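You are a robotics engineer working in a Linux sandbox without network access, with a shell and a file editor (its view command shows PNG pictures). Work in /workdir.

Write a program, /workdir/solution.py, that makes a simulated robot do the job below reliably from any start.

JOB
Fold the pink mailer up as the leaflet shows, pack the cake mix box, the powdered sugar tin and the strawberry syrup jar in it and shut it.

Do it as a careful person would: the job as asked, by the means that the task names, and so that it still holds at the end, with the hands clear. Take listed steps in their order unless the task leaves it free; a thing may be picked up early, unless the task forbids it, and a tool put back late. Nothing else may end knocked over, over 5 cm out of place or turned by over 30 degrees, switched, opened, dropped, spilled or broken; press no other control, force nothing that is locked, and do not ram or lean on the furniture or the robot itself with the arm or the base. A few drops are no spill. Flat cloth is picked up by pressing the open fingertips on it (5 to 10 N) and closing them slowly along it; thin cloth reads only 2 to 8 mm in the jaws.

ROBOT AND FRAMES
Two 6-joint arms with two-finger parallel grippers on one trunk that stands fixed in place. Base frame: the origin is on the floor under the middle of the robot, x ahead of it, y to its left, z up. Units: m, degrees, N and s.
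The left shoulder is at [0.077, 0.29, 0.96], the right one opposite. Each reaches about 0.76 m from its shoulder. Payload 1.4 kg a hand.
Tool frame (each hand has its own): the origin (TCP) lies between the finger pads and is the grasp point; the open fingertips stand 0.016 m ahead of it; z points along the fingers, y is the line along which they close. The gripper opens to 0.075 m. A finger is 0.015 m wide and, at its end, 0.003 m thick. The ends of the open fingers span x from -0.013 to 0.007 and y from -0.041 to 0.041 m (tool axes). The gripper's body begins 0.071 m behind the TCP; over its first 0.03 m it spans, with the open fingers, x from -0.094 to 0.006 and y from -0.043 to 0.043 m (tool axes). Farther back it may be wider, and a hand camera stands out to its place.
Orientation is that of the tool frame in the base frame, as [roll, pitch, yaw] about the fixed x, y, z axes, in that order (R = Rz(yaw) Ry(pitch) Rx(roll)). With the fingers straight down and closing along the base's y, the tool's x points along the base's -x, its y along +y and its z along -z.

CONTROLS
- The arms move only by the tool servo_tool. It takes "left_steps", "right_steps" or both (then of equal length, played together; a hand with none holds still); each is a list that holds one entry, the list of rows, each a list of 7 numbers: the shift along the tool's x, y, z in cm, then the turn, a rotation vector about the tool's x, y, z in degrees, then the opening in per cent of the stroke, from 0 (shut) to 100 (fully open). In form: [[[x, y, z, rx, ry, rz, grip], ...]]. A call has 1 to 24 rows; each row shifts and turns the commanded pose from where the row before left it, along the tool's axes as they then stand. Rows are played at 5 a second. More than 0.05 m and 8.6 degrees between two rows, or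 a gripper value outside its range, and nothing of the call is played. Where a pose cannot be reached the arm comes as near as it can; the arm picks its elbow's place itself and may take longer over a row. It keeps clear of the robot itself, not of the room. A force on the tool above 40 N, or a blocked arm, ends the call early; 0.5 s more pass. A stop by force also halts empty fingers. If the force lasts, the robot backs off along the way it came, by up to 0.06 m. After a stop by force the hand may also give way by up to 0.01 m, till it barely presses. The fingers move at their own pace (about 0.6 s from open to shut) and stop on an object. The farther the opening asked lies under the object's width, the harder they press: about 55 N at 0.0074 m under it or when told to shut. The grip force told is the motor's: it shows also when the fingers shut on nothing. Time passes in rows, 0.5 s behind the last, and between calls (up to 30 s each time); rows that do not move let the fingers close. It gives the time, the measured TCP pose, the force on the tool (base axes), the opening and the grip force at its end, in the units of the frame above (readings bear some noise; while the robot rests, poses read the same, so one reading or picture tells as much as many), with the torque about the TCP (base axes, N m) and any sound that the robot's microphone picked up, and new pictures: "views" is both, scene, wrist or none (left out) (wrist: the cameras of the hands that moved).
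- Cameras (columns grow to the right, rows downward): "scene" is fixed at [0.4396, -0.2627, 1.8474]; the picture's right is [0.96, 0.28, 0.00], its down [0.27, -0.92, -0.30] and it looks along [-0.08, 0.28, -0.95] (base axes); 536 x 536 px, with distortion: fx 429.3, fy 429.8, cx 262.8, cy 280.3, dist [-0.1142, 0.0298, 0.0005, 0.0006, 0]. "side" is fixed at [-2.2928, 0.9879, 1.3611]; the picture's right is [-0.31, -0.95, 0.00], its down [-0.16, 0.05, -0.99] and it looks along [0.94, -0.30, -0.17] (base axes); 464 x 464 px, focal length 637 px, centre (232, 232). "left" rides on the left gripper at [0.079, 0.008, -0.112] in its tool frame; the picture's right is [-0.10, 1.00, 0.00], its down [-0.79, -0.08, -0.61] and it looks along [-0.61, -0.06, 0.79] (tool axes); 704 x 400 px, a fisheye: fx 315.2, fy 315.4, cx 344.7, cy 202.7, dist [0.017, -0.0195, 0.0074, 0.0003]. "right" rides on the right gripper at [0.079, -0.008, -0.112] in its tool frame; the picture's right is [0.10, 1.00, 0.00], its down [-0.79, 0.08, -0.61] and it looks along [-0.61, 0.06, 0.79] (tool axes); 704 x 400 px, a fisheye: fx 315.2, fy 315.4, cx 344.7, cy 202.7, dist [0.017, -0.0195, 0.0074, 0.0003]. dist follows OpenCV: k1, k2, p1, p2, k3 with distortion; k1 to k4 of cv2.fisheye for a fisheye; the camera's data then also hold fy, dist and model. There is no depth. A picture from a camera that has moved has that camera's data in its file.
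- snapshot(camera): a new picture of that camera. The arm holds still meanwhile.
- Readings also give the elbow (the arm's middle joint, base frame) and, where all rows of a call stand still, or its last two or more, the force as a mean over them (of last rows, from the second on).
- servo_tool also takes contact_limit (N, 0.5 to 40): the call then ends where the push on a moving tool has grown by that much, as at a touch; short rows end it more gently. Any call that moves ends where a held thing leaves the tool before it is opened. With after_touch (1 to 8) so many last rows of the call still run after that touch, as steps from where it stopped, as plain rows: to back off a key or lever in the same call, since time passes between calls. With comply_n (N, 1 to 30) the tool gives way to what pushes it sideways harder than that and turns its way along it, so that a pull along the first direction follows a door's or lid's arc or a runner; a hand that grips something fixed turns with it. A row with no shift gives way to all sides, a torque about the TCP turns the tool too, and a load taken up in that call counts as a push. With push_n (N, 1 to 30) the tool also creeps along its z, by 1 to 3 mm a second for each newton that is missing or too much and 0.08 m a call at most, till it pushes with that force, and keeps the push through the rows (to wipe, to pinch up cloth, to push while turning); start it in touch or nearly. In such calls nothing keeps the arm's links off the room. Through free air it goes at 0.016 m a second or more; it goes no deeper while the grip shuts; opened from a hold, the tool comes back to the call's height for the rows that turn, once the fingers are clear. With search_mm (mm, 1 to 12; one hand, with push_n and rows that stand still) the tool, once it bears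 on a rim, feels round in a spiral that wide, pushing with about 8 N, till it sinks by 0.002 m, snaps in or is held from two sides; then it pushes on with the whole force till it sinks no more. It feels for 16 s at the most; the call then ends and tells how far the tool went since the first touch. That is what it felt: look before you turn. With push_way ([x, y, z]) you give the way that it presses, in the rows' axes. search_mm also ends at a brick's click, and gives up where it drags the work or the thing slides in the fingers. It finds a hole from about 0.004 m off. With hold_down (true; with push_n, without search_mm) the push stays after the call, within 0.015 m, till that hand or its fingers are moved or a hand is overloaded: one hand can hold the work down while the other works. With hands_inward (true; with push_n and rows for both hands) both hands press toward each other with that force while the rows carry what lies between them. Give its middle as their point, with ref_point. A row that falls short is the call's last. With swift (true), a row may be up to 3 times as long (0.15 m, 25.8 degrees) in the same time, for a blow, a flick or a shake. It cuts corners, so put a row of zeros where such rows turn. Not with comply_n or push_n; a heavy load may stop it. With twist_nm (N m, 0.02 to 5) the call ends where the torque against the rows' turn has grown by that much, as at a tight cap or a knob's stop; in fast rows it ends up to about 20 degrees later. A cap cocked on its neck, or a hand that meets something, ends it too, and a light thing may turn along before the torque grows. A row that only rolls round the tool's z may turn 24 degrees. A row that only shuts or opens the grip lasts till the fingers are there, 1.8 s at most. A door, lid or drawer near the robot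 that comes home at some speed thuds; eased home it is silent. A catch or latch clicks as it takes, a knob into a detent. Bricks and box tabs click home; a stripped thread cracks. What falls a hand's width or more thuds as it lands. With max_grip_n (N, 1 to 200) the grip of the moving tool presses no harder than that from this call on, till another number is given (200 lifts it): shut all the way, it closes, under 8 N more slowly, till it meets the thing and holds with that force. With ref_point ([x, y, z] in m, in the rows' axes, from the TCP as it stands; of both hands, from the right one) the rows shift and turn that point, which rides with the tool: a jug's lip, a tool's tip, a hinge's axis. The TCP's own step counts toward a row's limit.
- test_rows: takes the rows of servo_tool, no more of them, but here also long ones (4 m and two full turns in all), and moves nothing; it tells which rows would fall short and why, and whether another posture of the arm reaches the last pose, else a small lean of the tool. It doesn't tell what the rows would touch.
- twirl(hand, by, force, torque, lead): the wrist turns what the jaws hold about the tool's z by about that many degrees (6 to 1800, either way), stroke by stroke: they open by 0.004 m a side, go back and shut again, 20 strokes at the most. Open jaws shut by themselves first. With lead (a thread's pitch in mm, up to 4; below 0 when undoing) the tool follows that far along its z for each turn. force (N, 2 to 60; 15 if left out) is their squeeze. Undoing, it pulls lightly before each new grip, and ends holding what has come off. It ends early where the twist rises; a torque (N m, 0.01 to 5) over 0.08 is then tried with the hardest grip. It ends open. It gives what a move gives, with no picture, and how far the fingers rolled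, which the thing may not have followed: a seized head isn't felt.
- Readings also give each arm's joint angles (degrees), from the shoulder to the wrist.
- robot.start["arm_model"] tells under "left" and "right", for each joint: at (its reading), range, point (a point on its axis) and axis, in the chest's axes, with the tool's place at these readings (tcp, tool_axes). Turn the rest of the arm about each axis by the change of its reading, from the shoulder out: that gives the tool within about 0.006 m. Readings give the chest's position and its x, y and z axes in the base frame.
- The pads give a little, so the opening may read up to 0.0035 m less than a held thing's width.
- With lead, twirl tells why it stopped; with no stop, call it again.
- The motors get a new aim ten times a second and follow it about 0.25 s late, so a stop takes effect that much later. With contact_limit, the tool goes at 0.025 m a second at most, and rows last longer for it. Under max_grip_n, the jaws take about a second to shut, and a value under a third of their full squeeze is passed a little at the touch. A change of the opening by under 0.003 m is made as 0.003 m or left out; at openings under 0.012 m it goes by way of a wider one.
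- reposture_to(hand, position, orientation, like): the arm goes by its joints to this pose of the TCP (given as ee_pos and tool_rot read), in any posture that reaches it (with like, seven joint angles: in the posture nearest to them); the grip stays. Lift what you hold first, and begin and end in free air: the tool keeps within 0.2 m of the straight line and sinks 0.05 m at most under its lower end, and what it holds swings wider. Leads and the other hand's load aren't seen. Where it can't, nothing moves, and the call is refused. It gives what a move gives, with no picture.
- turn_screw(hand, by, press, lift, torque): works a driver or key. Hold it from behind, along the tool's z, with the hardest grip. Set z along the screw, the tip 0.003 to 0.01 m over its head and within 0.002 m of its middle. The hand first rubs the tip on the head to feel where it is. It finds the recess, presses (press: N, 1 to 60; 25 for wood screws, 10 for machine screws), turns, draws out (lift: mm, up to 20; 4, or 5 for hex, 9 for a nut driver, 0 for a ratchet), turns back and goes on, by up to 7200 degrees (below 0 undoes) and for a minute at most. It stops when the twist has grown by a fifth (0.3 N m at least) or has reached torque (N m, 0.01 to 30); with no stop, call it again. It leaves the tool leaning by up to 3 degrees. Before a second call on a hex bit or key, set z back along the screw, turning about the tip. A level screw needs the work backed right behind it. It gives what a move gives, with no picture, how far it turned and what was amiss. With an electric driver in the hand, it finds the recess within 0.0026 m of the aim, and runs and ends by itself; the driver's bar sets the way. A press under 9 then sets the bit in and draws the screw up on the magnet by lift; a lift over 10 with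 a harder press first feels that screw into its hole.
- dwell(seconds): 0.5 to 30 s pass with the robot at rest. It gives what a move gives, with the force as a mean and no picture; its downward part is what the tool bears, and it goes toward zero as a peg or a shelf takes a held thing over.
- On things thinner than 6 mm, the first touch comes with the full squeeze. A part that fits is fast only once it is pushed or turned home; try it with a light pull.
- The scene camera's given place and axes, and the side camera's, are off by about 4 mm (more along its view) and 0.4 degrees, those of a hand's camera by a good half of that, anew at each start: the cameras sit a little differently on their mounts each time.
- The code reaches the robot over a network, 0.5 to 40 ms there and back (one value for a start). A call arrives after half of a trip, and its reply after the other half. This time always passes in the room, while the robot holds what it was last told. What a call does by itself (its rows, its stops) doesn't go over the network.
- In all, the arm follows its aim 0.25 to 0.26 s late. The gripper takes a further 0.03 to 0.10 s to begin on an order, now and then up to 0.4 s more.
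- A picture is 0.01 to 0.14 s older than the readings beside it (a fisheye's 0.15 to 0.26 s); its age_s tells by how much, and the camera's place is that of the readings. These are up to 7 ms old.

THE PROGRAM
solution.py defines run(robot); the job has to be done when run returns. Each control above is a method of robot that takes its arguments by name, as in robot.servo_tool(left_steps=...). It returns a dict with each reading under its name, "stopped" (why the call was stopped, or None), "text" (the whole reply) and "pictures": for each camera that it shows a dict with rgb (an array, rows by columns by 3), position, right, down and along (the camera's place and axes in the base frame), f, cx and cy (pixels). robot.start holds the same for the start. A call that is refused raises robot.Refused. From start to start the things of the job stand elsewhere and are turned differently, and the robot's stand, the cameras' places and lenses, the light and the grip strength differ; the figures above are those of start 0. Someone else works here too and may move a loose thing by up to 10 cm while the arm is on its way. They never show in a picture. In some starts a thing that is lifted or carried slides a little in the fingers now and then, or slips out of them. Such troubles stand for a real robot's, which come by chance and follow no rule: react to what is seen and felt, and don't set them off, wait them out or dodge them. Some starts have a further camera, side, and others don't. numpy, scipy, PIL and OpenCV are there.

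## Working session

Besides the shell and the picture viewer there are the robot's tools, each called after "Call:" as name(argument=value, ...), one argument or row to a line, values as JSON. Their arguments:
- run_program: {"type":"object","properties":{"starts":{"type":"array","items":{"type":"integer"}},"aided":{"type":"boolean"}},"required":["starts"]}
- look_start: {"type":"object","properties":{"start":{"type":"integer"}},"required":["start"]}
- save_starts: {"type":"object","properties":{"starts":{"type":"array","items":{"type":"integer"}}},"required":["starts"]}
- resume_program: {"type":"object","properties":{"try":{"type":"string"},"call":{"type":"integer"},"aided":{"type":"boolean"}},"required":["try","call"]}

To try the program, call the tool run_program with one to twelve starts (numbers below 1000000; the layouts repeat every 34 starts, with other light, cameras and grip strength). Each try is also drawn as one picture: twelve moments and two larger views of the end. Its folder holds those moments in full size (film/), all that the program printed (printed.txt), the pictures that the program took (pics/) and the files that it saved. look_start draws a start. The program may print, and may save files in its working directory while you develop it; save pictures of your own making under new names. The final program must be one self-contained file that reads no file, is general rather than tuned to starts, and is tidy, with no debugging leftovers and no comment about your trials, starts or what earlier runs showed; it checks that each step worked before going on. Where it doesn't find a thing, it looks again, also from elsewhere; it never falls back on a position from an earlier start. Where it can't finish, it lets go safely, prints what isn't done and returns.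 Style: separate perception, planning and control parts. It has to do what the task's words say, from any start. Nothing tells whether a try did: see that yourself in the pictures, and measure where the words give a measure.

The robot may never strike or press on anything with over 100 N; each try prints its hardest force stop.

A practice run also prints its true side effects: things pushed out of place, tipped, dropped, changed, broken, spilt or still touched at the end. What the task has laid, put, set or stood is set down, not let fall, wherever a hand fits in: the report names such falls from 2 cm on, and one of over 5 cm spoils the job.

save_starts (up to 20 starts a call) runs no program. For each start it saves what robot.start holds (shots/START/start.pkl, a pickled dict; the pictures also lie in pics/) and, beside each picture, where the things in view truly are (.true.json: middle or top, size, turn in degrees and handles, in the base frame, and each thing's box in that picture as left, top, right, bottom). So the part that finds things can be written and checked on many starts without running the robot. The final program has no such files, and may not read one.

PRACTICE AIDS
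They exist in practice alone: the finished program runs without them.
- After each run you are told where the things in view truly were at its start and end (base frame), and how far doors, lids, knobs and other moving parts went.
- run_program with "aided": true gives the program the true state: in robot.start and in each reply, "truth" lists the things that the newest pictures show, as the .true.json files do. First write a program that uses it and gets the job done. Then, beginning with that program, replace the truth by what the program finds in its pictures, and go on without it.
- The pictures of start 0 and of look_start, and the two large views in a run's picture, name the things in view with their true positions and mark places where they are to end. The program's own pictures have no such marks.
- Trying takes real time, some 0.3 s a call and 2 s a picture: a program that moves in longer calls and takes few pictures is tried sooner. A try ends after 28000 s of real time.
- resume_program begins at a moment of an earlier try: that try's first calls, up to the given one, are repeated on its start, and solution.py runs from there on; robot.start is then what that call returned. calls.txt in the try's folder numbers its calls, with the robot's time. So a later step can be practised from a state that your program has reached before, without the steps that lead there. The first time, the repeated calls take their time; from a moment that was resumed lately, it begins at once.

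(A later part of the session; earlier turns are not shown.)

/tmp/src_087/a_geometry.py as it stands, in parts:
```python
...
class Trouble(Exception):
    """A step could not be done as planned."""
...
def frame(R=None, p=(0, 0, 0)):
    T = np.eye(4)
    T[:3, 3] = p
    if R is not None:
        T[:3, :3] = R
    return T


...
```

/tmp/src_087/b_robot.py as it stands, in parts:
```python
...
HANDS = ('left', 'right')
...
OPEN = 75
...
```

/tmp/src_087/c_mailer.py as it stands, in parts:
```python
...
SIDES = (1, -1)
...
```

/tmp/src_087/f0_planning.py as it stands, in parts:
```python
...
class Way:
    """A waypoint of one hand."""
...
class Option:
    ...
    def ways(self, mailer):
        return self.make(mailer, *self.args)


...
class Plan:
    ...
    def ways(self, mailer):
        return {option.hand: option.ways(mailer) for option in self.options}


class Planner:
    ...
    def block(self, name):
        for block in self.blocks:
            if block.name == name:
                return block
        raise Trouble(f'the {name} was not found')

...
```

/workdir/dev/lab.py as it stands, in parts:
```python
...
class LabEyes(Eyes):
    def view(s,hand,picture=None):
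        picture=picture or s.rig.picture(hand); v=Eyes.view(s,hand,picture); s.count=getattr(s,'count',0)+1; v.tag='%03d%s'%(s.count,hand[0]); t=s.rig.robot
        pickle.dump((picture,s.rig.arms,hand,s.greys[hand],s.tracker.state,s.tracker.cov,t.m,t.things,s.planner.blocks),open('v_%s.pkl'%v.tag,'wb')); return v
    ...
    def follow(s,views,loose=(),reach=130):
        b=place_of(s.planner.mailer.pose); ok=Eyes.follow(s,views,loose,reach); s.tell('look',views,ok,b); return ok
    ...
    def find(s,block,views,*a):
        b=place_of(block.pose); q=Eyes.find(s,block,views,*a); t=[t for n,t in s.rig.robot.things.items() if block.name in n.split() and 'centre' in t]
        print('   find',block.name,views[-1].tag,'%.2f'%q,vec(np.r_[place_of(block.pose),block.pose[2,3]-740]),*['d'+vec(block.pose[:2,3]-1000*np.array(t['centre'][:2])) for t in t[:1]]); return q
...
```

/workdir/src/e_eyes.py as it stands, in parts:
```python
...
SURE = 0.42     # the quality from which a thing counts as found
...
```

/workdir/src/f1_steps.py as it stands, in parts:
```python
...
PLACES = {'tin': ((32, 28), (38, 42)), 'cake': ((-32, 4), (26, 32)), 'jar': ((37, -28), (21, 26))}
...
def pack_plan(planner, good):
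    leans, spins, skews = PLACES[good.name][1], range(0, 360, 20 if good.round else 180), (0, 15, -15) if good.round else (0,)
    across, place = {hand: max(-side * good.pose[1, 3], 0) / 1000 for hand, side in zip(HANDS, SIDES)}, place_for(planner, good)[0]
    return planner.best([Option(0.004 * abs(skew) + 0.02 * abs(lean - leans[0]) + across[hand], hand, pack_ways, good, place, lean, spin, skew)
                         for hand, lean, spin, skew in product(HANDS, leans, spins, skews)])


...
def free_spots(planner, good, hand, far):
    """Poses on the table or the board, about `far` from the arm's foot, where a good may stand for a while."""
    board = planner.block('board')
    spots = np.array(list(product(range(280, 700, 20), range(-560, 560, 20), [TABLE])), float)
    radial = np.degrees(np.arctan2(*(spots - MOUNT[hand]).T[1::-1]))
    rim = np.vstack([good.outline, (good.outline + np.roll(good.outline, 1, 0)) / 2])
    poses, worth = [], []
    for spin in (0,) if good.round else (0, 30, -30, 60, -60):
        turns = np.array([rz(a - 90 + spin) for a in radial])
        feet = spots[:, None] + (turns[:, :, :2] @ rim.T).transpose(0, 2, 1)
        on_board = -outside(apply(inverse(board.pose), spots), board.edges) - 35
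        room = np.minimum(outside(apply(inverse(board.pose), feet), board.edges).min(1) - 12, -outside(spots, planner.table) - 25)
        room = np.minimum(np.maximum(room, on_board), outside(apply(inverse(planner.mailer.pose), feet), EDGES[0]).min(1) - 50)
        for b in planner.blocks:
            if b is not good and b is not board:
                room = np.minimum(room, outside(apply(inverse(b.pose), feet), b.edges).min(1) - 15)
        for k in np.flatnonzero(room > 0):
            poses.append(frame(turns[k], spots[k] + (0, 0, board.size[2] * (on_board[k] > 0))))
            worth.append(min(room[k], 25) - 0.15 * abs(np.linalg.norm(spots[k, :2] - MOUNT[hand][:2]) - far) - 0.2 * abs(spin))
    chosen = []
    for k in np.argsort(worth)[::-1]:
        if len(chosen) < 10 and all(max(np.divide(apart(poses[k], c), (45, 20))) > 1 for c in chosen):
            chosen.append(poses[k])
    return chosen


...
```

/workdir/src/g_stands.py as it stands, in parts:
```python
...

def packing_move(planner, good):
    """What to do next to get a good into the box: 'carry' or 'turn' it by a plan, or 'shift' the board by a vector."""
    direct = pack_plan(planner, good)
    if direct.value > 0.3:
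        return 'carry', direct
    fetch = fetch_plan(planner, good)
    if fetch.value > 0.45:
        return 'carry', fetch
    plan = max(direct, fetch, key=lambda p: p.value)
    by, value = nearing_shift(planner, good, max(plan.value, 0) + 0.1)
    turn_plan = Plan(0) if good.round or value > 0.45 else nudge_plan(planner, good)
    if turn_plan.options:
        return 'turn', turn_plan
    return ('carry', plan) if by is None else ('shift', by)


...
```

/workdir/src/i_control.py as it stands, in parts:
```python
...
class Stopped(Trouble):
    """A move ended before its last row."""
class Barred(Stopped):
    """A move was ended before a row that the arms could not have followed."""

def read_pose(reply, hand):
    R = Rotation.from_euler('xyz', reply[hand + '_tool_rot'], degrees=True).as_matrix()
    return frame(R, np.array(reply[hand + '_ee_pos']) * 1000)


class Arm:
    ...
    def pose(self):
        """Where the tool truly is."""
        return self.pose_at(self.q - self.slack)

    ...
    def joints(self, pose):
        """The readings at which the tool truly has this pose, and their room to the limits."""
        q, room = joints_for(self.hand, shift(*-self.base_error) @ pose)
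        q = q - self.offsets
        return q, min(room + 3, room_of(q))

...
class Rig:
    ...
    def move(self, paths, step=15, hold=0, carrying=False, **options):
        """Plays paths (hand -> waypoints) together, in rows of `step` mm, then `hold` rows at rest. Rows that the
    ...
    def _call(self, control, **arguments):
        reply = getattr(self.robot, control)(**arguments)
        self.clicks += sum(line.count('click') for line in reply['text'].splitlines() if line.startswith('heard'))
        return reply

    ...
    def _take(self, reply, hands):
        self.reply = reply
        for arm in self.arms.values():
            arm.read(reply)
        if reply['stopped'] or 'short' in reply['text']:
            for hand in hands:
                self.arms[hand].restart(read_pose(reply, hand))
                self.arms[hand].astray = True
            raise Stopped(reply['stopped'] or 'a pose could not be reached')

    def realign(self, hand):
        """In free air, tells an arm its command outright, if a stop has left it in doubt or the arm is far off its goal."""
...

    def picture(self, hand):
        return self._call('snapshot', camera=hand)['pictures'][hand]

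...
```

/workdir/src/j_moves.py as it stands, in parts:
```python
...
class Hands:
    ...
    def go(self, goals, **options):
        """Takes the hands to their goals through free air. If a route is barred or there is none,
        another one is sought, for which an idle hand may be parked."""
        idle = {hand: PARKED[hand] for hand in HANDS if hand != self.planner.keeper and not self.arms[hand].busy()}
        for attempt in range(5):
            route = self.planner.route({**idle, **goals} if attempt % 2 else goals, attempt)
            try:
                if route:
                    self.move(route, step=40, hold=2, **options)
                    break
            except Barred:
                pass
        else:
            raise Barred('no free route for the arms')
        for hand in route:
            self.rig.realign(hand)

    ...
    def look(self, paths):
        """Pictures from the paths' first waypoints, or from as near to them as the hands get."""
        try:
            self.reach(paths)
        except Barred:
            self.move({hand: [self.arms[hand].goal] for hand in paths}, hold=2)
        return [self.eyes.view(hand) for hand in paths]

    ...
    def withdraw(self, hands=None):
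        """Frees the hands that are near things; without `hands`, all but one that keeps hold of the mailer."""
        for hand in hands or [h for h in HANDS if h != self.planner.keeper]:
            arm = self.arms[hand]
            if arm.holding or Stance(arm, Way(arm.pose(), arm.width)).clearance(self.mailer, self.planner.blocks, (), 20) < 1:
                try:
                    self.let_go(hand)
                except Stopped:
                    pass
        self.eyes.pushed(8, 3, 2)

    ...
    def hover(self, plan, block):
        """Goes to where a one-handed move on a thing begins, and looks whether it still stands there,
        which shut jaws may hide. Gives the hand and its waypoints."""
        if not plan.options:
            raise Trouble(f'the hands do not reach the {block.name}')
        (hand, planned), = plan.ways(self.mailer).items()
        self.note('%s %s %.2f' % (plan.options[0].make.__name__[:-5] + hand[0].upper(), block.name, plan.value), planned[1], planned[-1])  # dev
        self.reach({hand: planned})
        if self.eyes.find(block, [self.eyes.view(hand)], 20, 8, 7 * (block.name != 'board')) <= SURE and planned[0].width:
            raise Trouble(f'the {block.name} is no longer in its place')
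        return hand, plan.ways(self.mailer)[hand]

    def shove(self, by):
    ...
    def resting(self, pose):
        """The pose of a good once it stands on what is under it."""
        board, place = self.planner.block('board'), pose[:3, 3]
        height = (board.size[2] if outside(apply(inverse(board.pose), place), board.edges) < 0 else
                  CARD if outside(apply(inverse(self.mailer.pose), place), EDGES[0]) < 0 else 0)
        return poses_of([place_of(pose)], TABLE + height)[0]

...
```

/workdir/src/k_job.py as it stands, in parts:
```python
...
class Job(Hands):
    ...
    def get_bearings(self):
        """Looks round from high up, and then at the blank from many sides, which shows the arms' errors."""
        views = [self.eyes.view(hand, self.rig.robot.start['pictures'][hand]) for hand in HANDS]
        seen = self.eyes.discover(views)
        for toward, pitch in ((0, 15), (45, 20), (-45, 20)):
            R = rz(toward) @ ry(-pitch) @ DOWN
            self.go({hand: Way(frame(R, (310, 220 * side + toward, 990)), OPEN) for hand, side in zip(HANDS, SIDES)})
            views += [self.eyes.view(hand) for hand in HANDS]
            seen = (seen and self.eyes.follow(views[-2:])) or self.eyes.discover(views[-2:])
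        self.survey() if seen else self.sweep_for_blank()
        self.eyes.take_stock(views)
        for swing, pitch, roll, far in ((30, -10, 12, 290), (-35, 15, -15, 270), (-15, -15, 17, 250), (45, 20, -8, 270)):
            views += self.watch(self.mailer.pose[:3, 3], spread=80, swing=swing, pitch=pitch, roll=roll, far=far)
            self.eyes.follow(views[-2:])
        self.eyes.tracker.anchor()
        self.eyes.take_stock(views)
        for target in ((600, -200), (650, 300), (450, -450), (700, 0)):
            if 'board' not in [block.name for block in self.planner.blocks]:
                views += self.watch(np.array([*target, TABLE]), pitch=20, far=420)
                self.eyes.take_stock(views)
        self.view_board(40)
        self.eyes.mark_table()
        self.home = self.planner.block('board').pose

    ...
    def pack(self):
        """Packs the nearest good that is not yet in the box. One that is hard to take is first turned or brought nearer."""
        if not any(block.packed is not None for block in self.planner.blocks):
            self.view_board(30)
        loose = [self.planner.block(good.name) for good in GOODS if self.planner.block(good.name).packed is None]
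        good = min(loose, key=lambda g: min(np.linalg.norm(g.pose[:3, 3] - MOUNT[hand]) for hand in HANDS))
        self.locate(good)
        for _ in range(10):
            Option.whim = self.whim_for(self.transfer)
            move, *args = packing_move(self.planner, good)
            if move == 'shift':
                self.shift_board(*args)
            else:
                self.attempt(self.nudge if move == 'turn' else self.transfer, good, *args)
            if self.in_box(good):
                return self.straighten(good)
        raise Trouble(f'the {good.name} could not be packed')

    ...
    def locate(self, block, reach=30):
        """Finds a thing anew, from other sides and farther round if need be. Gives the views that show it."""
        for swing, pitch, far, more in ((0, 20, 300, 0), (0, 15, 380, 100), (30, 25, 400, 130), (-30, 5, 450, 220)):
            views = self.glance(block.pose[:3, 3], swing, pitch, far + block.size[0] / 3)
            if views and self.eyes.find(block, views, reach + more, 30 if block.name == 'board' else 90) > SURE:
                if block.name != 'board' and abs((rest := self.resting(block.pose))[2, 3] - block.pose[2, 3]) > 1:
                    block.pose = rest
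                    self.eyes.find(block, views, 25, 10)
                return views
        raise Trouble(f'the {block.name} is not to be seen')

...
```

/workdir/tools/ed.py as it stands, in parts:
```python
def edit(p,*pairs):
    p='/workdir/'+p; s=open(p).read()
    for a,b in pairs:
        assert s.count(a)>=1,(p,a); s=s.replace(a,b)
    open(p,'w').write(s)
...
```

```bash
cd /workdir && PYTHONPATH=tools python3 - <<'E'
from ed import *
edit('src/i_control.py',
('''def read_pose(reply, hand):''','''class Short(Stopped):
    """A move ended with a row that the arms did not follow."""


def read_pose(reply, hand):'''),
("""            raise Stopped(reply['stopped'] or 'a pose could not be reached')""",
 """            raise Stopped(reply['stopped']) if reply['stopped'] else Short('a pose could not be reached')"""))
edit('src/j_moves.py',
("""            except Barred:
                pass
        else:
            raise Barred('no free route for the arms')""","""            except (Barred, Short):
                for hand in route:
                    self.rig.realign(hand)
        else:
            raise Barred('no free route for the arms')"""),
("""        except Barred:
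            self.move({hand: [self.arms[hand].goal] for hand in paths}, hold=2)
""","""        except Stopped:
            self.rig.robot.dwell(seconds=0.5)
"""),
("""        return hand, plan.ways(self.mailer)[hand]
""","""        due = plan.ways(self.mailer)[hand]
        room, room_before = (min(self.arms[hand].joints(w.pose)[1] for w in ways) for ways in (due, planned))
        if room < min(room_before, 3) - 3:
            raise Trouble(f'the {block.name} is farther off than it seemed')
        return hand, due
"""))
edit('src/k_job.py',
("""            self.go({hand: Way(frame(R, (310, 220 * side + toward, 990)), OPEN) for hand, side in zip(HANDS, SIDES)})
            views += [self.eyes.view(hand) for hand in HANDS]
""","""            views += self.look({hand: [Way(frame(R, (310, 220 * side + toward, 990)), OPEN)] for hand, side in zip(HANDS, SIDES)})
"""),
("""            if views and self.eyes.find(block, views, reach + more, 30 if block.name == 'board' else 90) > SURE:
                if block.name != 'board' and abs((rest := self.resting(block.pose))[2, 3] - block.pose[2, 3]) > 1:
                    block.pose = rest
                    self.eyes.find(block, views, 25, 10)
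                return views
""","""            if views and self.eyes.find(block, views, reach + more, *((90, 7) if is_good else (30, 0))) > SURE:
                block.pose = self.resting(block.pose) if is_good else block.pose
                return views
"""),
("""Gives the views that show it.\"\"\"
""","""Gives the views that show it.\"\"\"
        is_good = block.name in PLACES
"""),
("packing_move(self.planner, good)","packing_move(self.planner, good, 0.3 - 0.1 * min(self.made.count(self.transfer), 3))"))
edit('src/g_stands.py',
("""def packing_move(planner, good):
    \"\"\"What to do next to get a good into the box: 'carry' or 'turn' it by a plan, or 'shift' the board by a vector.\"\"\"
    direct = pack_plan(planner, good)
    if direct.value > 0.3:""","""def packing_move(planner, good, enough):
    \"\"\"What to do next to get a good into the box: 'carry' or 'turn' it by a plan, or 'shift' the board by a vector.
    It goes straight into the box if that is worth `enough`.\"\"\"
    direct = pack_plan(planner, good)
    if direct.value > enough:"""))
edit('src/f1_steps.py',
("""        for b in planner.blocks:
            if b is not good and b is not board:
                room =""","""        room = np.minimum(room, np.linalg.norm((spots - good.pose[:3, 3])[:, :2], axis=1) - 25)
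        for b in planner.blocks:
            if b is not good and b is not board:
                room ="""))
E
sed -n '/    def route/,$p' src/f0_planning.py; sed -n '/^def viewing_options/,/^def pinch/p' src/f1_steps.py; grep -n "def arms_gap" -A10 src/f0_planning.py
```

```text
    def route(self, goals, attempt=0):
        """Waypoints that take the hands in `goals` there through free air: hand -> list, of equal lengths; or None."""
        rng = np.random.default_rng(attempt)
        for extra, wanted in ((0, 20), (4, 14)) if attempt == 0 else ((4, 25), (4, 14), (6, 10), (10, 6)):
            nodes = {hand: self._stops(hand, goals.get(hand), extra, rng) for hand in HANDS}
            legs = {}
            path = self._search(nodes, lambda a, b: self._free(nodes, legs, a, b, wanted))
            if path:
                return {hand: [w for a, b in zip(path, path[1:]) for w in legs[hand, a[k], b[k]][0]]
                        for k, hand in enumerate(HANDS) if hand in goals}
        return None

    def _stops(self, hand, goal, extra, rng):
        """Joint angles and widths of the start, the goal and places to pass by."""
        arm = self.arms[hand]
        ends = [arm.goal] + ([goal] if goal else [])
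        passes = []
        if goal:
            for end in ends:
                passes += [end.moved(np.eye(4), z=60), end.moved(end.pose, z=-60), end.moved(end.pose, z=-50).moved(np.eye(4), z=110)]
                folded = np.r_[arm.joints(end.pose)[0][0], arm.joints(PARKED[hand].pose)[0][1:]]
                passes.append(Way(arm.pose_at(folded), end.width))
            passes.append(replace(PARKED[hand], width=goal.width))
            for k in range(extra):
                near = blend(ends[k % 2].pose, PARKED[hand].pose, rng.uniform(0, 0.7))
                passes.append(Way(shift(*rng.normal((0, 0, 50), 50)) @ near, ends[k % 2].width))
        stops = [(*arm.joints(w.pose), w.width) for w in ends + passes]
        return [(q, width) for k, (q, room, width) in enumerate(stops) if k < len(ends) or room > 3]

    @staticmethod
    def _search(nodes, free):
        """Shortest path over pairs of stops; legs are tested only when they are about to be used."""
        Q = [np.array([q for q, _ in nodes[hand]]) for hand in HANDS]
        cost = [np.abs((q[:, None] - q) * (1, 1, 1, .6, .6, .4)).max(-1) for q in Q]
        pairs = list(product(*(range(len(q)) for q in Q)))
        goal = tuple(min(1, len(q) - 1) for q in Q)

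        def length(a, b):
            parts = [cost[k][a[k], b[k]] for k in (0, 1)]
            return max(parts) + 0.3 * min(parts) + 0.05

        queue, seen = [(0, 0, [(0, 0)])], set()
        while queue:
            _, gone, path = heappop(queue)
            if path[-1] in seen or (len(path) > 1 and not free(*path[-2:])):
                continue
            if path[-1] == goal:
                return path
            seen.add(path[-1])
            for pair in pairs:
                if pair not in seen:
                    far = gone + length(path[-1], pair)
                    heappush(queue, (far + length(pair, goal), far, path + [pair]))
        return None

    def _free(self, nodes, legs, a, b, wanted, count=12):
        for k, hand in enumerate(HANDS):
            if (hand, a[k], b[k]) not in legs:
                arm, (qa, wa), (qb, wb) = self.arms[hand], nodes[hand][a[k]], nodes[hand][b[k]]
                ways = [Way(arm.pose_at(qa + (qb - qa) * t), wa + (wb - wa) * t) for t in np.linspace(0, 1, count + 1)]
                stances = [Stance(arm, w) for w in ways]
                ends = a[k] == 0, b[k] == 1
                ok = a[k] == b[k] or (self._keeps([2 * s.ease() for s in stances], *ends) and self._clear(arm, ways, ends, wanted))
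                legs[hand, a[k], b[k]] = ways[1:], stances, ok
        (_, left, left_ok), (_, right, right_ok) = (legs[hand, a[k], b[k]] for k, hand in enumerate(HANDS))
        gaps = [arms_gap([one], [other]) * 15 / wanted for one, other in zip(left, right)] if left_ok and right_ok else None
        return bool(gaps) and self._keeps(gaps, a == (0, 0), all(k == min(1, len(nodes[hand]) - 1) for k, hand in zip(b, HANDS)))

    def _clear(self, arm, ways, ends, wanted):
        """Whether an arm keeps off the things on a leg, which is tried at short intervals."""
        length = sum(apart(a.pose, b.pose) @ np.array([1, 2]) for a, b in zip(ways, ways[1:]))
        parts = np.linspace(0, 1, 2 + int(length / 450))[1:]
        ways = ways[:1] + [blend_ways(a, b, t) for a, b in zip(ways, ways[1:]) for t in parts]
        rooms = [Stance(arm, w).clearance(self.mailer, self.blocks, (), wanted, 0.6 * wanted) for w in ways]
        return self._keeps(rooms, *ends, max(1.5, length / 110))

    @staticmethod
    def _keeps(rooms, from_start, to_goal, gain=1.5):
        """Whether a leg keeps its room. At the route's ends it may have as little as they have; it has to `gain` so much over its length."""
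        needed = np.ones(len(rooms))
        fade = np.linspace(0, gain, len(rooms))
        if from_start:
            needed = np.minimum(needed, rooms[0] - 0.1 + fade)
        if to_goal:
            needed = np.minimum(needed, rooms[-1] - 0.1 + fade[::-1])
        return bool((np.array(rooms) >= needed).all())
def viewing_options(hand, target, swing=0, pitch=8, roll=0, far=340):
    """Poses round the wished one; `swing` turns the line of sight from the arm's own direction to the other side."""
    side = SIDES[HANDS.index(hand)]
    toward = np.degrees(np.arctan2(*(target - MOUNT[hand])[1::-1]))
    return [Option(0.008 * abs(a) + 0.012 * abs(b) + 0.003 * abs(c), hand, viewing_ways, target, toward - side * (swing + a), pitch + b, side * roll, far + c)
            for a, b, c in product((0, 20, -20, 40, -40), (0, 10, -10, 22, -22), (0, 50, -40, 100))]


def viewing_plan(planner, target, spread=30, **wish):
    """Both hands, or the one that is free, look at the target, each at a point `spread` to its own side."""
    left, right = (viewing_options(hand, target + (0, side * spread, 0), **wish) for hand, side in zip(HANDS, SIDES))
    plan = Plan(0) if planner.keeper else planner.supposing(floor=0).best_pair(left, right)
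    return plan if plan.options else planner.best(left + right)


def pinch_lift_ways(mailer, name, along, camera, lean, top):
84:def arms_gap(one, other):
85-    """Room between stances of the two arms, as the controller reckons it and as it truly is."""
86-    least = np.inf
87-    for side in ('read', 'true'):
88-        a, b = (np.vstack([getattr(s, side) for s in stances]) for stances in (one, other))
89-        least = min(least, (cdist(a, b) - np.tile(RADII, len(one))[:, None] - np.tile(RADII, len(other))).min())
90-    return (least + 3 - one[0].spare - other[0].spare) / 15
91-
92-
93-PARKED = {hand: way(np.eye(4), (250, 400 * s, 980), 180 + 20 * s) for hand, s in zip(HANDS, SIDES)}
94-
```

```bash
cd /workdir && PYTHONPATH=tools python3 - <<'E'
from ed import *
edit('src/j_moves.py',("self.rig.robot.dwell(seconds=0.5)","self.rig.wait()"))
edit('src/i_control.py',("""    def picture(self, hand):""","""    def wait(self):
        self._take(self._call('dwell', seconds=0.5), ())

    def picture(self, hand):"""))
E
python3 tools/build.py && python3 -m pyflakes dev/sol.py 2>/dev/null | head; sed -i 's/packing_move(\(p[a-z]*\), *\([a-z]*\))/packing_move(\1,\2,0.3)/' /tmp/r5.py; tools/exp "stop=99,probe=1"
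```

```text
(no output)
```

Call:
run_program(
  starts=[247,261,263,272,273,274,275,276,277,279,280,282],
  aided=true,
)

```text
start 247: the program ran to its end; ended at 1043 s after 1095 calls; force stops 0; side effects: kit board was pushed out of place; picture: runs/095_start247/film.png
truly, at the start (base frame, m): pink mailer middle [0.295, 0.187, 0.741], turned -71.0 degrees; cake mix box middle [0.608, -0.085, 0.766], turned 146.0 degrees; pink mailer inside top [0.299, 0.188, 0.743], turned -71.0 degrees; powdered sugar tin middle [0.674, -0.022, 0.766], turned 131.0 degrees; strawberry syrup jar middle [0.7, 0.062, 0.773], turned 143.0 degrees; pink mailer left back ear middle [0.347, 0.347, 0.741], turned to 0.0 degrees (shut 90.0, open 0.0); pink mailer back wall middle [0.392, 0.22, 0.741], turned to -0.0 degrees (shut 90.0, open 0.0); pink mailer left outer wall middle [0.248, 0.324, 0.741], turned to 0.0 degrees (shut 90.0, open 0.0); pink mailer left lid wing middle [0.448, 0.371, 0.741], turned to 0.0 degrees (shut 90.0, open 0.0); pink mailer left wall top middle [0.235, 0.361, 0.741], turned to 0.0 degrees (shut 90.0, open 0.0); pink mailer lid middle [0.488, 0.253, 0.741], turned to 0.0 degrees (shut 90.0, open 0.0); pink mailer left inner wall middle [0.222, 0.399, 0.741], turned to 0.0 degrees (shut 90.0, open 0.0); pink mailer left front ear middle [0.155, 0.281, 0.741], turned to -0.0 degrees (shut 90.0, open 0.0); pink mailer front wall middle [0.198, 0.153, 0.741], turned to 0.0 degrees (shut 90.0, open 0.0); pink mailer right back ear middle [0.435, 0.092, 0.741], turned to 0.0 degrees (shut 90.0, open 0.0); pink mailer right outer wall middle [0.342, 0.05, 0.741], turned to 0.0 degrees (shut 90.0, open 0.0)
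truly, at the end (base frame, m): pink mailer middle [0.374, 0.072, 0.741], turned -89.0 degrees; cake mix box middle [0.375, 0.106, 0.757], turned -177.0 degrees; pink mailer inside top [0.378, 0.072, 0.743], turned -89.0 degrees; powdered sugar tin middle [0.405, 0.039, 0.757], turned 111.0 degrees; strawberry syrup jar middle [0.348, 0.03, 0.764], turned 82.0 degrees; pink mailer left wall top middle [0.372, 0.177, 0.814], turned to 93.5 degrees (shut 90.0, open 0.0); pink mailer left front ear middle [0.335, 0.177, 0.777], turned to 89.6 degrees (shut 90.0, open 0.0); pink mailer left outer wall middle [0.372, 0.181, 0.778], turned to 89.6 degrees (shut 90.0, open 0.0); pink mailer left lid wing middle [0.373, 0.169, 0.785], turned to 90.7 degrees (shut 90.0, open 0.0); pink mailer left inner wall middle [0.372, 0.174, 0.778], turned to 86.0 degrees (shut 90.0, open 0.0); pink mailer left back ear middle [0.408, 0.178, 0.776], turned to 89.6 degrees (shut 90.0, open 0.0); pink mailer lid middle [0.374, 0.072, 0.812], turned to 90.9 degrees (shut 90.0, open 0.0); pink mailer front wall middle [0.307, 0.071, 0.778], turned to 89.3 degrees (shut 90.0, open 0.0); mailer leaflet middle [0.595, 0.518, 0.873], turned -39.0 degrees; pink mailer tuck flap middle [0.31, 0.071, 0.777], turned to 88.7 degrees (shut 90.0, open 0.0); pink mailer right wall top middle [0.376, -0.033, 0.814], turned to 90.7 degrees (shut 90.0, open 0.0)
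truly, parts that move: pink mailer left back ear turns from 90 (shut) to 0 (open) degrees: 0 at the start, 0 to 171.7 on the way, 89.6 at the end; pink mailer back wall turns from 90 (shut) to 0 (open) degrees: -0 at the start, -0.1 to 92 on the way, 91 at the end; pink mailer left outer wall turns from 90 (shut) to 0 (open) degrees: 0 at the start, 0 to 90.4 on the way, 89.6 at the end; pink mailer left lid wing turns from 90 (shut) to 0 (open) degrees: 0 at the start, 0 to 172 on the way, 90.7 at the end; pink mailer left wall top turns from 90 (shut) to 0 (open) degrees: 0 at the start, -0.5 to 98.1 on the way, 93.5 at the end; pink mailer lid turns from 90 (shut) to 0 (open) degrees: 0 at the start, -5.4 to 91 on the way, 90.9 at the end; pink mailer left inner wall turns from 90 (shut) to 0 (open) degrees: 0 at the start, 0 to 108.8 on the way, 86 at the end; pink mailer left front ear turns from 90 (shut) to 0 (open) degrees: -0 at the start, -53.8 to 170.1 on the way, 89.6 at the end

start 261: the program ran to its end; ended at 1273 s after 1388 calls; force stops 0; side effects: none; picture: runs/095_start261/film.png
truly, at the start (base frame, m): pink mailer middle [0.419, 0.13, 0.741], turned -23.0 degrees; cake mix box middle [0.644, -0.18, 0.766], turned 62.0 degrees; pink mailer inside top [0.421, 0.133, 0.743], turned -23.0 degrees; powdered sugar tin middle [0.714, -0.239, 0.766], turned 47.0 degrees; strawberry syrup jar middle [0.8, -0.256, 0.773], turned 59.0 degrees; pink mailer left front ear middle [0.255, 0.089, 0.741], turned to -0.0 degrees (shut 90.0, open 0.0); pink mailer front wall middle [0.379, 0.035, 0.741], turned to 0.0 degrees (shut 90.0, open 0.0); pink mailer left outer wall middle [0.286, 0.186, 0.741], turned to 0.0 degrees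 (shut 90.0, open 0.0); pink mailer left wall top middle [0.249, 0.202, 0.741], turned to 0.0 degrees (shut 90.0, open 0.0); pink mailer left inner wall middle [0.213, 0.217, 0.741], turned to 0.0 degrees (shut 90.0, open 0.0); pink mailer left back ear middle [0.335, 0.276, 0.741], turned to 0.0 degrees (shut 90.0, open 0.0); pink mailer right front ear middle [0.504, -0.017, 0.741], turned to -0.0 degrees (shut 90.0, open 0.0); pink mailer back wall middle [0.46, 0.225, 0.741], turned to -0.0 degrees (shut 90.0, open 0.0); pink mailer right outer wall middle [0.553, 0.073, 0.741], turned to 0.0 degrees (shut 90.0, open 0.0); pink mailer right wall top middle [0.589, 0.057, 0.741], turned to 0.0 degrees (shut 90.0, open 0.0); pink mailer left lid wing middle [0.385, 0.367, 0.741], turned to 0.0 degrees (shut 90.0, open 0.0)
truly, at the end (base frame, m): pink mailer middle [0.396, 0.089, 0.741], turned -81.0 degrees; cake mix box middle [0.395, 0.128, 0.757], turned 10.0 degrees; pink mailer inside top [0.4, 0.089, 0.743], turned -81.0 degrees; powdered sugar tin middle [0.435, 0.066, 0.757], turned 59.0 degrees; strawberry syrup jar middle [0.374, 0.049, 0.764], turned 71.0 degrees; pink mailer left wall top middle [0.379, 0.193, 0.814], turned to 92.6 degrees (shut 90.0, open 0.0); pink mailer left front ear middle [0.343, 0.187, 0.777], turned to 89.6 degrees (shut 90.0, open 0.0); pink mailer left outer wall middle [0.379, 0.196, 0.778], turned to 89.6 degrees (shut 90.0, open 0.0); pink mailer left inner wall middle [0.38, 0.189, 0.778], turned to 86.8 degrees (shut 90.0, open 0.0); pink mailer left lid wing middle [0.381, 0.183, 0.785], turned to 93.0 degrees (shut 90.0, open 0.0); pink mailer left back ear middle [0.415, 0.198, 0.776], turned to 89.6 degrees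 (shut 90.0, open 0.0); dish towel middle [0.165, 0.657, 0.769], its own corners [[0.289, 0.674, 0.741], [0.14, 0.629, 0.741], [0.067, 0.54, 0.747], [0.24, 0.721, 0.786]], 16% lying open; pink mailer lid middle [0.396, 0.089, 0.812], turned to 91.0 degrees (shut 90.0, open 0.0); pink mailer front wall middle [0.33, 0.078, 0.778], turned to 89.3 degrees (shut 90.0, open 0.0); pink mailer tuck flap middle [0.332, 0.079, 0.777], turned to 88.7 degrees (shut 90.0, open 0.0); pink mailer back wall middle [0.461, 0.099, 0.778], turned to 91.0 degrees (shut 90.0, open 0.0)
truly, parts that move: pink mailer left front ear turns from 90 (shut) to 0 (open) degrees: -0 at the start, -78.7 to 172 on the way, 89.6 at the end; pink mailer front wall turns from 90 (shut) to 0 (open) degrees: 0 at the start, 0 to 166.1 on the way, 89.3 at the end; pink mailer left outer wall turns from 90 (shut) to 0 (open) degrees: 0 at the start, 0 to 90.4 on the way, 89.6 at the end; pink mailer left wall top turns from 90 (shut) to 0 (open) degrees: 0 at the start, -0.3 to 98.2 on the way, 92.6 at the end; pink mailer left inner wall turns from 90 (shut) to 0 (open) degrees: 0 at the start, 0 to 99.4 on the way, 86.8 at the end; pink mailer left back ear turns from 90 (shut) to 0 (open) degrees: 0 at the start, 0 to 161 on the way, 89.6 at the end; pink mailer right front ear turns from 90 (shut) to 0 (open) degrees: -0 at the start, -78.7 to 172 on the way, 89.6 at the end; pink mailer back wall turns from 90 (shut) to 0 (open) degrees: -0 at the start, -0 to 92 on the way, 91 at the end

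start 263: the program ran to its end; ended at 684 s after 756 calls; force stops 0; side effects: none; picture: runs/095_start263/film.png
truly, at the start (base frame, m): pink mailer middle [0.276, 0.188, 0.741], turned -11.0 degrees; cake mix box middle [0.64, -0.011, 0.766], turned -29.0 degrees; pink mailer inside top [0.277, 0.192, 0.743], turned -11.0 degrees; powdered sugar tin middle [0.579, -0.079, 0.766], turned -44.0 degrees; strawberry syrup jar middle [0.56, -0.165, 0.773], turned -32.0 degrees; pink mailer right front ear middle [0.389, 0.062, 0.741], turned to -0.0 degrees (shut 90.0, open 0.0); pink mailer front wall middle [0.257, 0.087, 0.741], turned to 0.0 degrees (shut 90.0, open 0.0); pink mailer back wall middle [0.296, 0.289, 0.741], turned to -0.0 degrees (shut 90.0, open 0.0); pink mailer right outer wall middle [0.419, 0.16, 0.741], turned to 0.0 degrees (shut 90.0, open 0.0); pink mailer left outer wall middle [0.134, 0.216, 0.741], turned to 0.0 degrees (shut 90.0, open 0.0); pink mailer left front ear middle [0.124, 0.114, 0.741], turned to -0.0 degrees (shut 90.0, open 0.0); pink mailer right back ear middle [0.428, 0.262, 0.741], turned to 0.0 degrees (shut 90.0, open 0.0); pink mailer left back ear middle [0.163, 0.314, 0.741], turned to 0.0 degrees (shut 90.0, open 0.0); pink mailer right wall top middle [0.458, 0.153, 0.741], turned to 0.0 degrees (shut 90.0, open 0.0); pink mailer lid middle [0.315, 0.389, 0.741], turned to 0.0 degrees (shut 90.0, open 0.0); pink mailer right inner wall middle [0.496, 0.145, 0.741], turned to 0.0 degrees (shut 90.0, open 0.0)
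truly, at the end (base frame, m): pink mailer middle [0.391, 0.13, 0.783], turned -73.0 degrees; cake mix box middle [0.664, -0.047, 0.766], turned -27.0 degrees; pink mailer inside top [0.395, 0.132, 0.782], turned -73.0 degrees; powdered sugar tin middle [0.606, -0.118, 0.766], turned -42.0 degrees; strawberry syrup jar middle [0.591, -0.205, 0.773], turned -30.0 degrees; pink mailer left inner wall middle [0.331, 0.345, 0.791], turned to 16.5 degrees (shut 90.0, open 0.0); pink mailer left wall top middle [0.336, 0.307, 0.783], turned to -0.0 degrees (shut 90.0, open 0.0); pink mailer left front ear middle [0.353, 0.227, 0.838], turned to 91.5 degrees (shut 90.0, open 0.0); pink mailer left outer wall middle [0.348, 0.269, 0.783], turned to 0.1 degrees (shut 90.0, open 0.0); pink mailer left back ear middle [0.44, 0.267, 0.77], turned to 69.0 degrees (shut 90.0, open 0.0); pink mailer front wall middle [0.36, 0.121, 0.855], turned to 84.7 degrees (shut 90.0, open 0.0); pink mailer left lid wing middle [0.536, 0.306, 0.742], turned to 0.0 degrees (shut 90.0, open 0.0); mailer leaflet middle [0.595, 0.548, 0.873], turned -49.0 degrees; pink mailer back wall middle [0.476, 0.157, 0.742], turned to 38.2 degrees (shut 90.0, open 0.0); pink mailer right front ear middle [0.415, 0.029, 0.838], turned to 92.2 degrees (shut 90.0, open 0.0)
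truly, parts that move: pink mailer right front ear turns from 90 (shut) to 0 (open) degrees: -0 at the start, -31.3 to 172 on the way, 92.2 at the end; pink mailer front wall turns from 90 (shut) to 0 (open) degrees: 0 at the start, 0 to 150.9 on the way, 84.7 at the end; pink mailer back wall turns from 90 (shut) to 0 (open) degrees: -0 at the start, -0 to 91.6 on the way, 38.2 at the end; pink mailer right outer wall turns from 90 (shut) to 0 (open) degrees: 0 at the start, 0 to 0.3 on the way, 0.3 at the end; pink mailer left outer wall turns from 90 (shut) to 0 (open) degrees: 0 at the start, 0 to 6.6 on the way, 0.1 at the end; pink mailer left front ear turns from 90 (shut) to 0 (open) degrees: -0 at the start, -31.3 to 172 on the way, 91.5 at the end; pink mailer right back ear turns from 90 (shut) to 0 (open) degrees: 0 at the start, 0 to 166.9 on the way, 88.4 at the end; pink mailer left back ear turns from 90 (shut) to 0 (open) degrees: 0 at the start, 0 to 166.7 on the way, 69 at the end

start 272: the program ran to its end; ended at 1181 s after 1229 calls; force stops 1, the hardest at 40 N; side effects: none; picture: runs/095_start272/film.png
truly, at the start (base frame, m): pink mailer middle [0.259, 0.184, 0.741], turned -20.0 degrees; cake mix box middle [0.602, -0.23, 0.766], turned -155.0 degrees; pink mailer inside top [0.26, 0.188, 0.743], turned -20.0 degrees; powdered sugar tin middle [0.583, -0.141, 0.766], turned -170.0 degrees; strawberry syrup jar middle [0.524, -0.075, 0.773], turned -158.0 degrees; pink mailer right outer wall middle [0.395, 0.134, 0.741], turned to 0.0 degrees (shut 90.0, open 0.0); pink mailer right back ear middle [0.421, 0.233, 0.741], turned to 0.0 degrees (shut 90.0, open 0.0); pink mailer right wall top middle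 [0.433, 0.12, 0.741], turned to 0.0 degrees (shut 90.0, open 0.0); pink mailer back wall middle [0.295, 0.281, 0.741], turned to -0.0 degrees (shut 90.0, open 0.0); pink mailer right inner wall middle [0.469, 0.107, 0.741], turned to 0.0 degrees (shut 90.0, open 0.0); pink mailer right front ear middle [0.351, 0.042, 0.741], turned to -0.0 degrees (shut 90.0, open 0.0); pink mailer front wall middle [0.224, 0.088, 0.741], turned to 0.0 degrees (shut 90.0, open 0.0); pink mailer right lid wing middle [0.447, 0.334, 0.741], turned to 0.0 degrees (shut 90.0, open 0.0); pink mailer lid middle [0.329, 0.376, 0.741], turned to 0.0 degrees (shut 90.0, open 0.0); pink mailer left outer wall middle [0.123, 0.234, 0.741], turned to 0.0 degrees (shut 90.0, open 0.0); pink mailer left back ear middle [0.167, 0.326, 0.741], turned to 0.0 degrees (shut 90.0, open 0.0)
truly, at the end (base frame, m): pink mailer middle [0.382, 0.085, 0.741], turned -89.0 degrees; cake mix box middle [0.389, 0.117, 0.757], turned -180.0 degrees; pink mailer inside top [0.386, 0.085, 0.743], turned -89.0 degrees; powdered sugar tin middle [0.413, 0.051, 0.757], turned 171.0 degrees; strawberry syrup jar middle [0.354, 0.045, 0.764], turned 179.0 degrees; pink mailer left wall top middle [0.381, 0.19, 0.815], turned to 80.6 degrees (shut 90.0, open 0.0); pink mailer left outer wall middle [0.381, 0.193, 0.778], turned to 89.7 degrees (shut 90.0, open 0.0); pink mailer left lid wing middle [0.382, 0.181, 0.785], turned to 90.8 degrees (shut 90.0, open 0.0); pink mailer left inner wall middle [0.381, 0.186, 0.78], turned to 98.8 degrees (shut 90.0, open 0.0); mailer leaflet middle [0.578, 0.512, 0.873], turned -51.0 degrees; pink mailer lid middle [0.383, 0.085, 0.812], turned to 91.0 degrees (shut 90.0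, open 0.0); pink mailer front wall middle [0.315, 0.084, 0.778], turned to 89.3 degrees (shut 90.0, open 0.0); pink mailer tuck flap middle [0.318, 0.084, 0.777], turned to 88.7 degrees (shut 90.0, open 0.0); pink mailer back wall middle [0.448, 0.086, 0.778], turned to 91.0 degrees (shut 90.0, open 0.0)
truly, parts that move: pink mailer right outer wall turns from 90 (shut) to 0 (open) degrees: 0 at the start, 0 to 90.4 on the way, 89.6 at the end; pink mailer right back ear turns from 90 (shut) to 0 (open) degrees: 0 at the start, 0 to 165.3 on the way, 89.6 at the end; pink mailer right wall top turns from 90 (shut) to 0 (open) degrees: 0 at the start, -2.9 to 97.9 on the way, 92.3 at the end; pink mailer back wall turns from 90 (shut) to 0 (open) degrees: -0 at the start, -0.5 to 92.1 on the way, 91 at the end; pink mailer right inner wall turns from 90 (shut) to 0 (open) degrees: 0 at the start, 0 to 108.2 on the way, 87.2 at the end; pink mailer right front ear turns from 90 (shut) to 0 (open) degrees: -0 at the start, -49.7 to 172 on the way, 89.6 at the end; pink mailer front wall turns from 90 (shut) to 0 (open) degrees: 0 at the start, 0 to 156.6 on the way, 89.3 at the end; pink mailer right lid wing turns from 90 (shut) to 0 (open) degrees: 0 at the start, 0 to 170.2 on the way, 89.9 at the end

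start 273: the program ran to its end; ended at 896 s after 948 calls; force stops 0; side effects: none; picture: runs/095_start273/film.png
truly, at the start (base frame, m): pink mailer middle [0.374, 0.224, 0.741], turned -109.0 degrees; cake mix box middle [0.476, -0.15, 0.766], turned 13.0 degrees; pink mailer inside top [0.378, 0.223, 0.743], turned -109.0 degrees; powdered sugar tin middle [0.477, -0.242, 0.766], turned -2.0 degrees; strawberry syrup jar middle [0.522, -0.318, 0.773], turned 10.0 degrees; pink mailer right outer wall middle [0.327, 0.087, 0.741], turned to 0.0 degrees (shut 90.0, open 0.0); pink mailer right wall top middle [0.314, 0.049, 0.741], turned to 0.0 degrees (shut 90.0, open 0.0); pink mailer right front ear middle [0.234, 0.129, 0.741], turned to -0.0 degrees (shut 90.0, open 0.0); pink mailer right inner wall middle [0.302, 0.012, 0.741], turned to 0.0 degrees (shut 90.0, open 0.0); pink mailer right back ear middle [0.427, 0.063, 0.741], turned to 0.0 degrees (shut 90.0, open 0.0); pink mailer front wall middle [0.277, 0.257, 0.741], turned to 0.0 degrees (shut 90.0, open 0.0); pink mailer back wall middle [0.472, 0.191, 0.741], turned to -0.0 degrees (shut 90.0, open 0.0); small goods board middle [0.491, -0.234, 0.746], turned 10.0 degrees; pink mailer right lid wing middle [0.528, 0.04, 0.741], turned to 0.0 degrees (shut 90.0, open 0.0); pink mailer lid middle [0.567, 0.158, 0.741], turned to 0.0 degrees (shut 90.0, open 0.0); pink mailer left front ear middle [0.321, 0.384, 0.741], turned to -0.0 degrees (shut 90.0, open 0.0)
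truly, at the end (base frame, m): pink mailer middle [0.369, 0.093, 0.741], turned -87.0 degrees; cake mix box middle [0.368, 0.125, 0.757], turned 3.0 degrees; pink mailer inside top [0.373, 0.093, 0.743], turned -87.0 degrees; powdered sugar tin middle [0.401, 0.059, 0.757], turned -6.0 degrees; strawberry syrup jar middle [0.336, 0.053, 0.764], turned 3.0 degrees; pink mailer left wall top middle [0.364, 0.198, 0.814], turned to 91.8 degrees (shut 90.0, open 0.0); pink mailer left front ear middle [0.327, 0.196, 0.777], turned to 89.6 degrees (shut 90.0, open 0.0); pink mailer left outer wall middle [0.364, 0.201, 0.778], turned to 89.6 degrees (shut 90.0, open 0.0); pink mailer left lid wing middle [0.365, 0.189, 0.785], turned to 92.1 degrees (shut 90.0, open 0.0); pink mailer left inner wall middle [0.364, 0.194, 0.778], turned to 87.7 degrees (shut 90.0, open 0.0); pink mailer left back ear middle [0.4, 0.199, 0.776], turned to 89.6 degrees (shut 90.0, open 0.0); pink mailer lid middle [0.369, 0.093, 0.812], turned to 91.0 degrees (shut 90.0, open 0.0); pink mailer front wall middle [0.302, 0.09, 0.778], turned to 89.3 degrees (shut 90.0, open 0.0); pink mailer tuck flap middle [0.305, 0.09, 0.777], turned to 88.7 degrees (shut 90.0, open 0.0); small goods board middle [0.482, -0.237, 0.746], turned 11.0 degrees; pink mailer back wall middle [0.435, 0.096, 0.778], turned to 91.0 degrees (shut 90.0, open 0.0)
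truly, parts that move: pink mailer right outer wall turns from 90 (shut) to 0 (open) degrees: 0 at the start, 0 to 90.4 on the way, 89.7 at the end; pink mailer right wall top turns from 90 (shut) to 0 (open) degrees: 0 at the start, -0.1 to 82.8 on the way, 79.8 at the end; pink mailer right front ear turns from 90 (shut) to 0 (open) degrees: -0 at the start, -39.9 to 166.5 on the way, 89.6 at the end; pink mailer right inner wall turns from 90 (shut) to 0 (open) degrees: 0 at the start, 0 to 135.8 on the way, 99.5 at the end; pink mailer right back ear turns from 90 (shut) to 0 (open) degrees: 0 at the start, 0 to 166.2 on the way, 89.6 at the end; pink mailer front wall turns from 90 (shut) to 0 (open) degrees: 0 at the start, 0 to 154.1 on the way, 89.3 at the end; pink mailer back wall turns from 90 (shut) to 0 (open) degrees: -0 at the start, -0.1 to 92 on the way, 91 at the end; pink mailer right lid wing turns from 90 (shut) to 0 (open) degrees: 0 at the start, 0 to 169.2 on the way, 89.2 at the end

start 274: the program ran to its end; ended at 1170 s after 1224 calls; force stops 0; side effects: none; picture: runs/095_start274/film.png
truly, at the start (base frame, m): pink mailer middle [0.382, 0.114, 0.741], turned -51.0 degrees; cake mix box middle [0.739, -0.197, 0.766], turned -159.0 degrees; pink mailer inside top [0.386, 0.117, 0.743], turned -51.0 degrees; powdered sugar tin middle [0.726, -0.107, 0.766], turned -174.0 degrees; strawberry syrup jar middle [0.672, -0.037, 0.773], turned -162.0 degrees; pink mailer front wall middle [0.302, 0.05, 0.741], turned to 0.0 degrees (shut 90.0, open 0.0); pink mailer left front ear middle [0.218, 0.156, 0.741], turned to -0.0 degrees (shut 90.0, open 0.0); pink mailer left outer wall middle [0.291, 0.227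, 0.741], turned to 0.0 degrees (shut 90.0, open 0.0); pink mailer left wall top middle [0.266, 0.258, 0.741], turned to 0.0 degrees (shut 90.0, open 0.0); pink mailer back wall middle [0.463, 0.179, 0.741], turned to -0.0 degrees (shut 90.0, open 0.0); pink mailer left back ear middle [0.377, 0.283, 0.741], turned to 0.0 degrees (shut 90.0, open 0.0); pink mailer left inner wall middle [0.242, 0.289, 0.741], turned to 0.0 degrees (shut 90.0, open 0.0); pink mailer right front ear middle [0.388, -0.055, 0.741], turned to -0.0 degrees (shut 90.0, open 0.0); pink mailer right outer wall middle [0.473, 0.002, 0.741], turned to 0.0 degrees (shut 90.0, open 0.0); pink mailer right wall top middle [0.498, -0.029, 0.741], turned to 0.0 degrees (shut 90.0, open 0.0); pink mailer right back ear middle [0.546, 0.073, 0.741], turned to 0.0 degrees (shut 90.0, open 0.0)
truly, at the end (base frame, m): pink mailer middle [0.386, 0.096, 0.741], turned -88.0 degrees; cake mix box middle [0.388, 0.131, 0.757], turned -178.0 degrees; powdered sugar tin middle [0.414, 0.063, 0.757], turned -169.0 degrees; strawberry syrup jar middle [0.354, 0.057, 0.764], turned -116.0 degrees; pink mailer left wall top middle [0.381, 0.201, 0.814], turned to 93.2 degrees (shut 90.0, open 0.0); pink mailer left front ear middle [0.345, 0.199, 0.777], turned to 89.6 degrees (shut 90.0, open 0.0); pink mailer left outer wall middle [0.381, 0.204, 0.778], turned to 89.6 degrees (shut 90.0, open 0.0); pink mailer left lid wing middle [0.382, 0.192, 0.785], turned to 91.0 degrees (shut 90.0, open 0.0); pink mailer left inner wall middle [0.381, 0.197, 0.778], turned to 86.2 degrees (shut 90.0, open 0.0); pink mailer left back ear middle [0.417, 0.202, 0.776], turned to 89.6 degrees (shut 90.0, open 0.0); pink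 mailer lid middle [0.386, 0.096, 0.812], turned to 91.0 degrees (shut 90.0, open 0.0); pink mailer front wall middle [0.319, 0.093, 0.778], turned to 89.3 degrees (shut 90.0, open 0.0); pink mailer tuck flap middle [0.322, 0.093, 0.777], turned to 88.7 degrees (shut 90.0, open 0.0); pink mailer back wall middle [0.451, 0.098, 0.778], turned to 91.0 degrees (shut 90.0, open 0.0)
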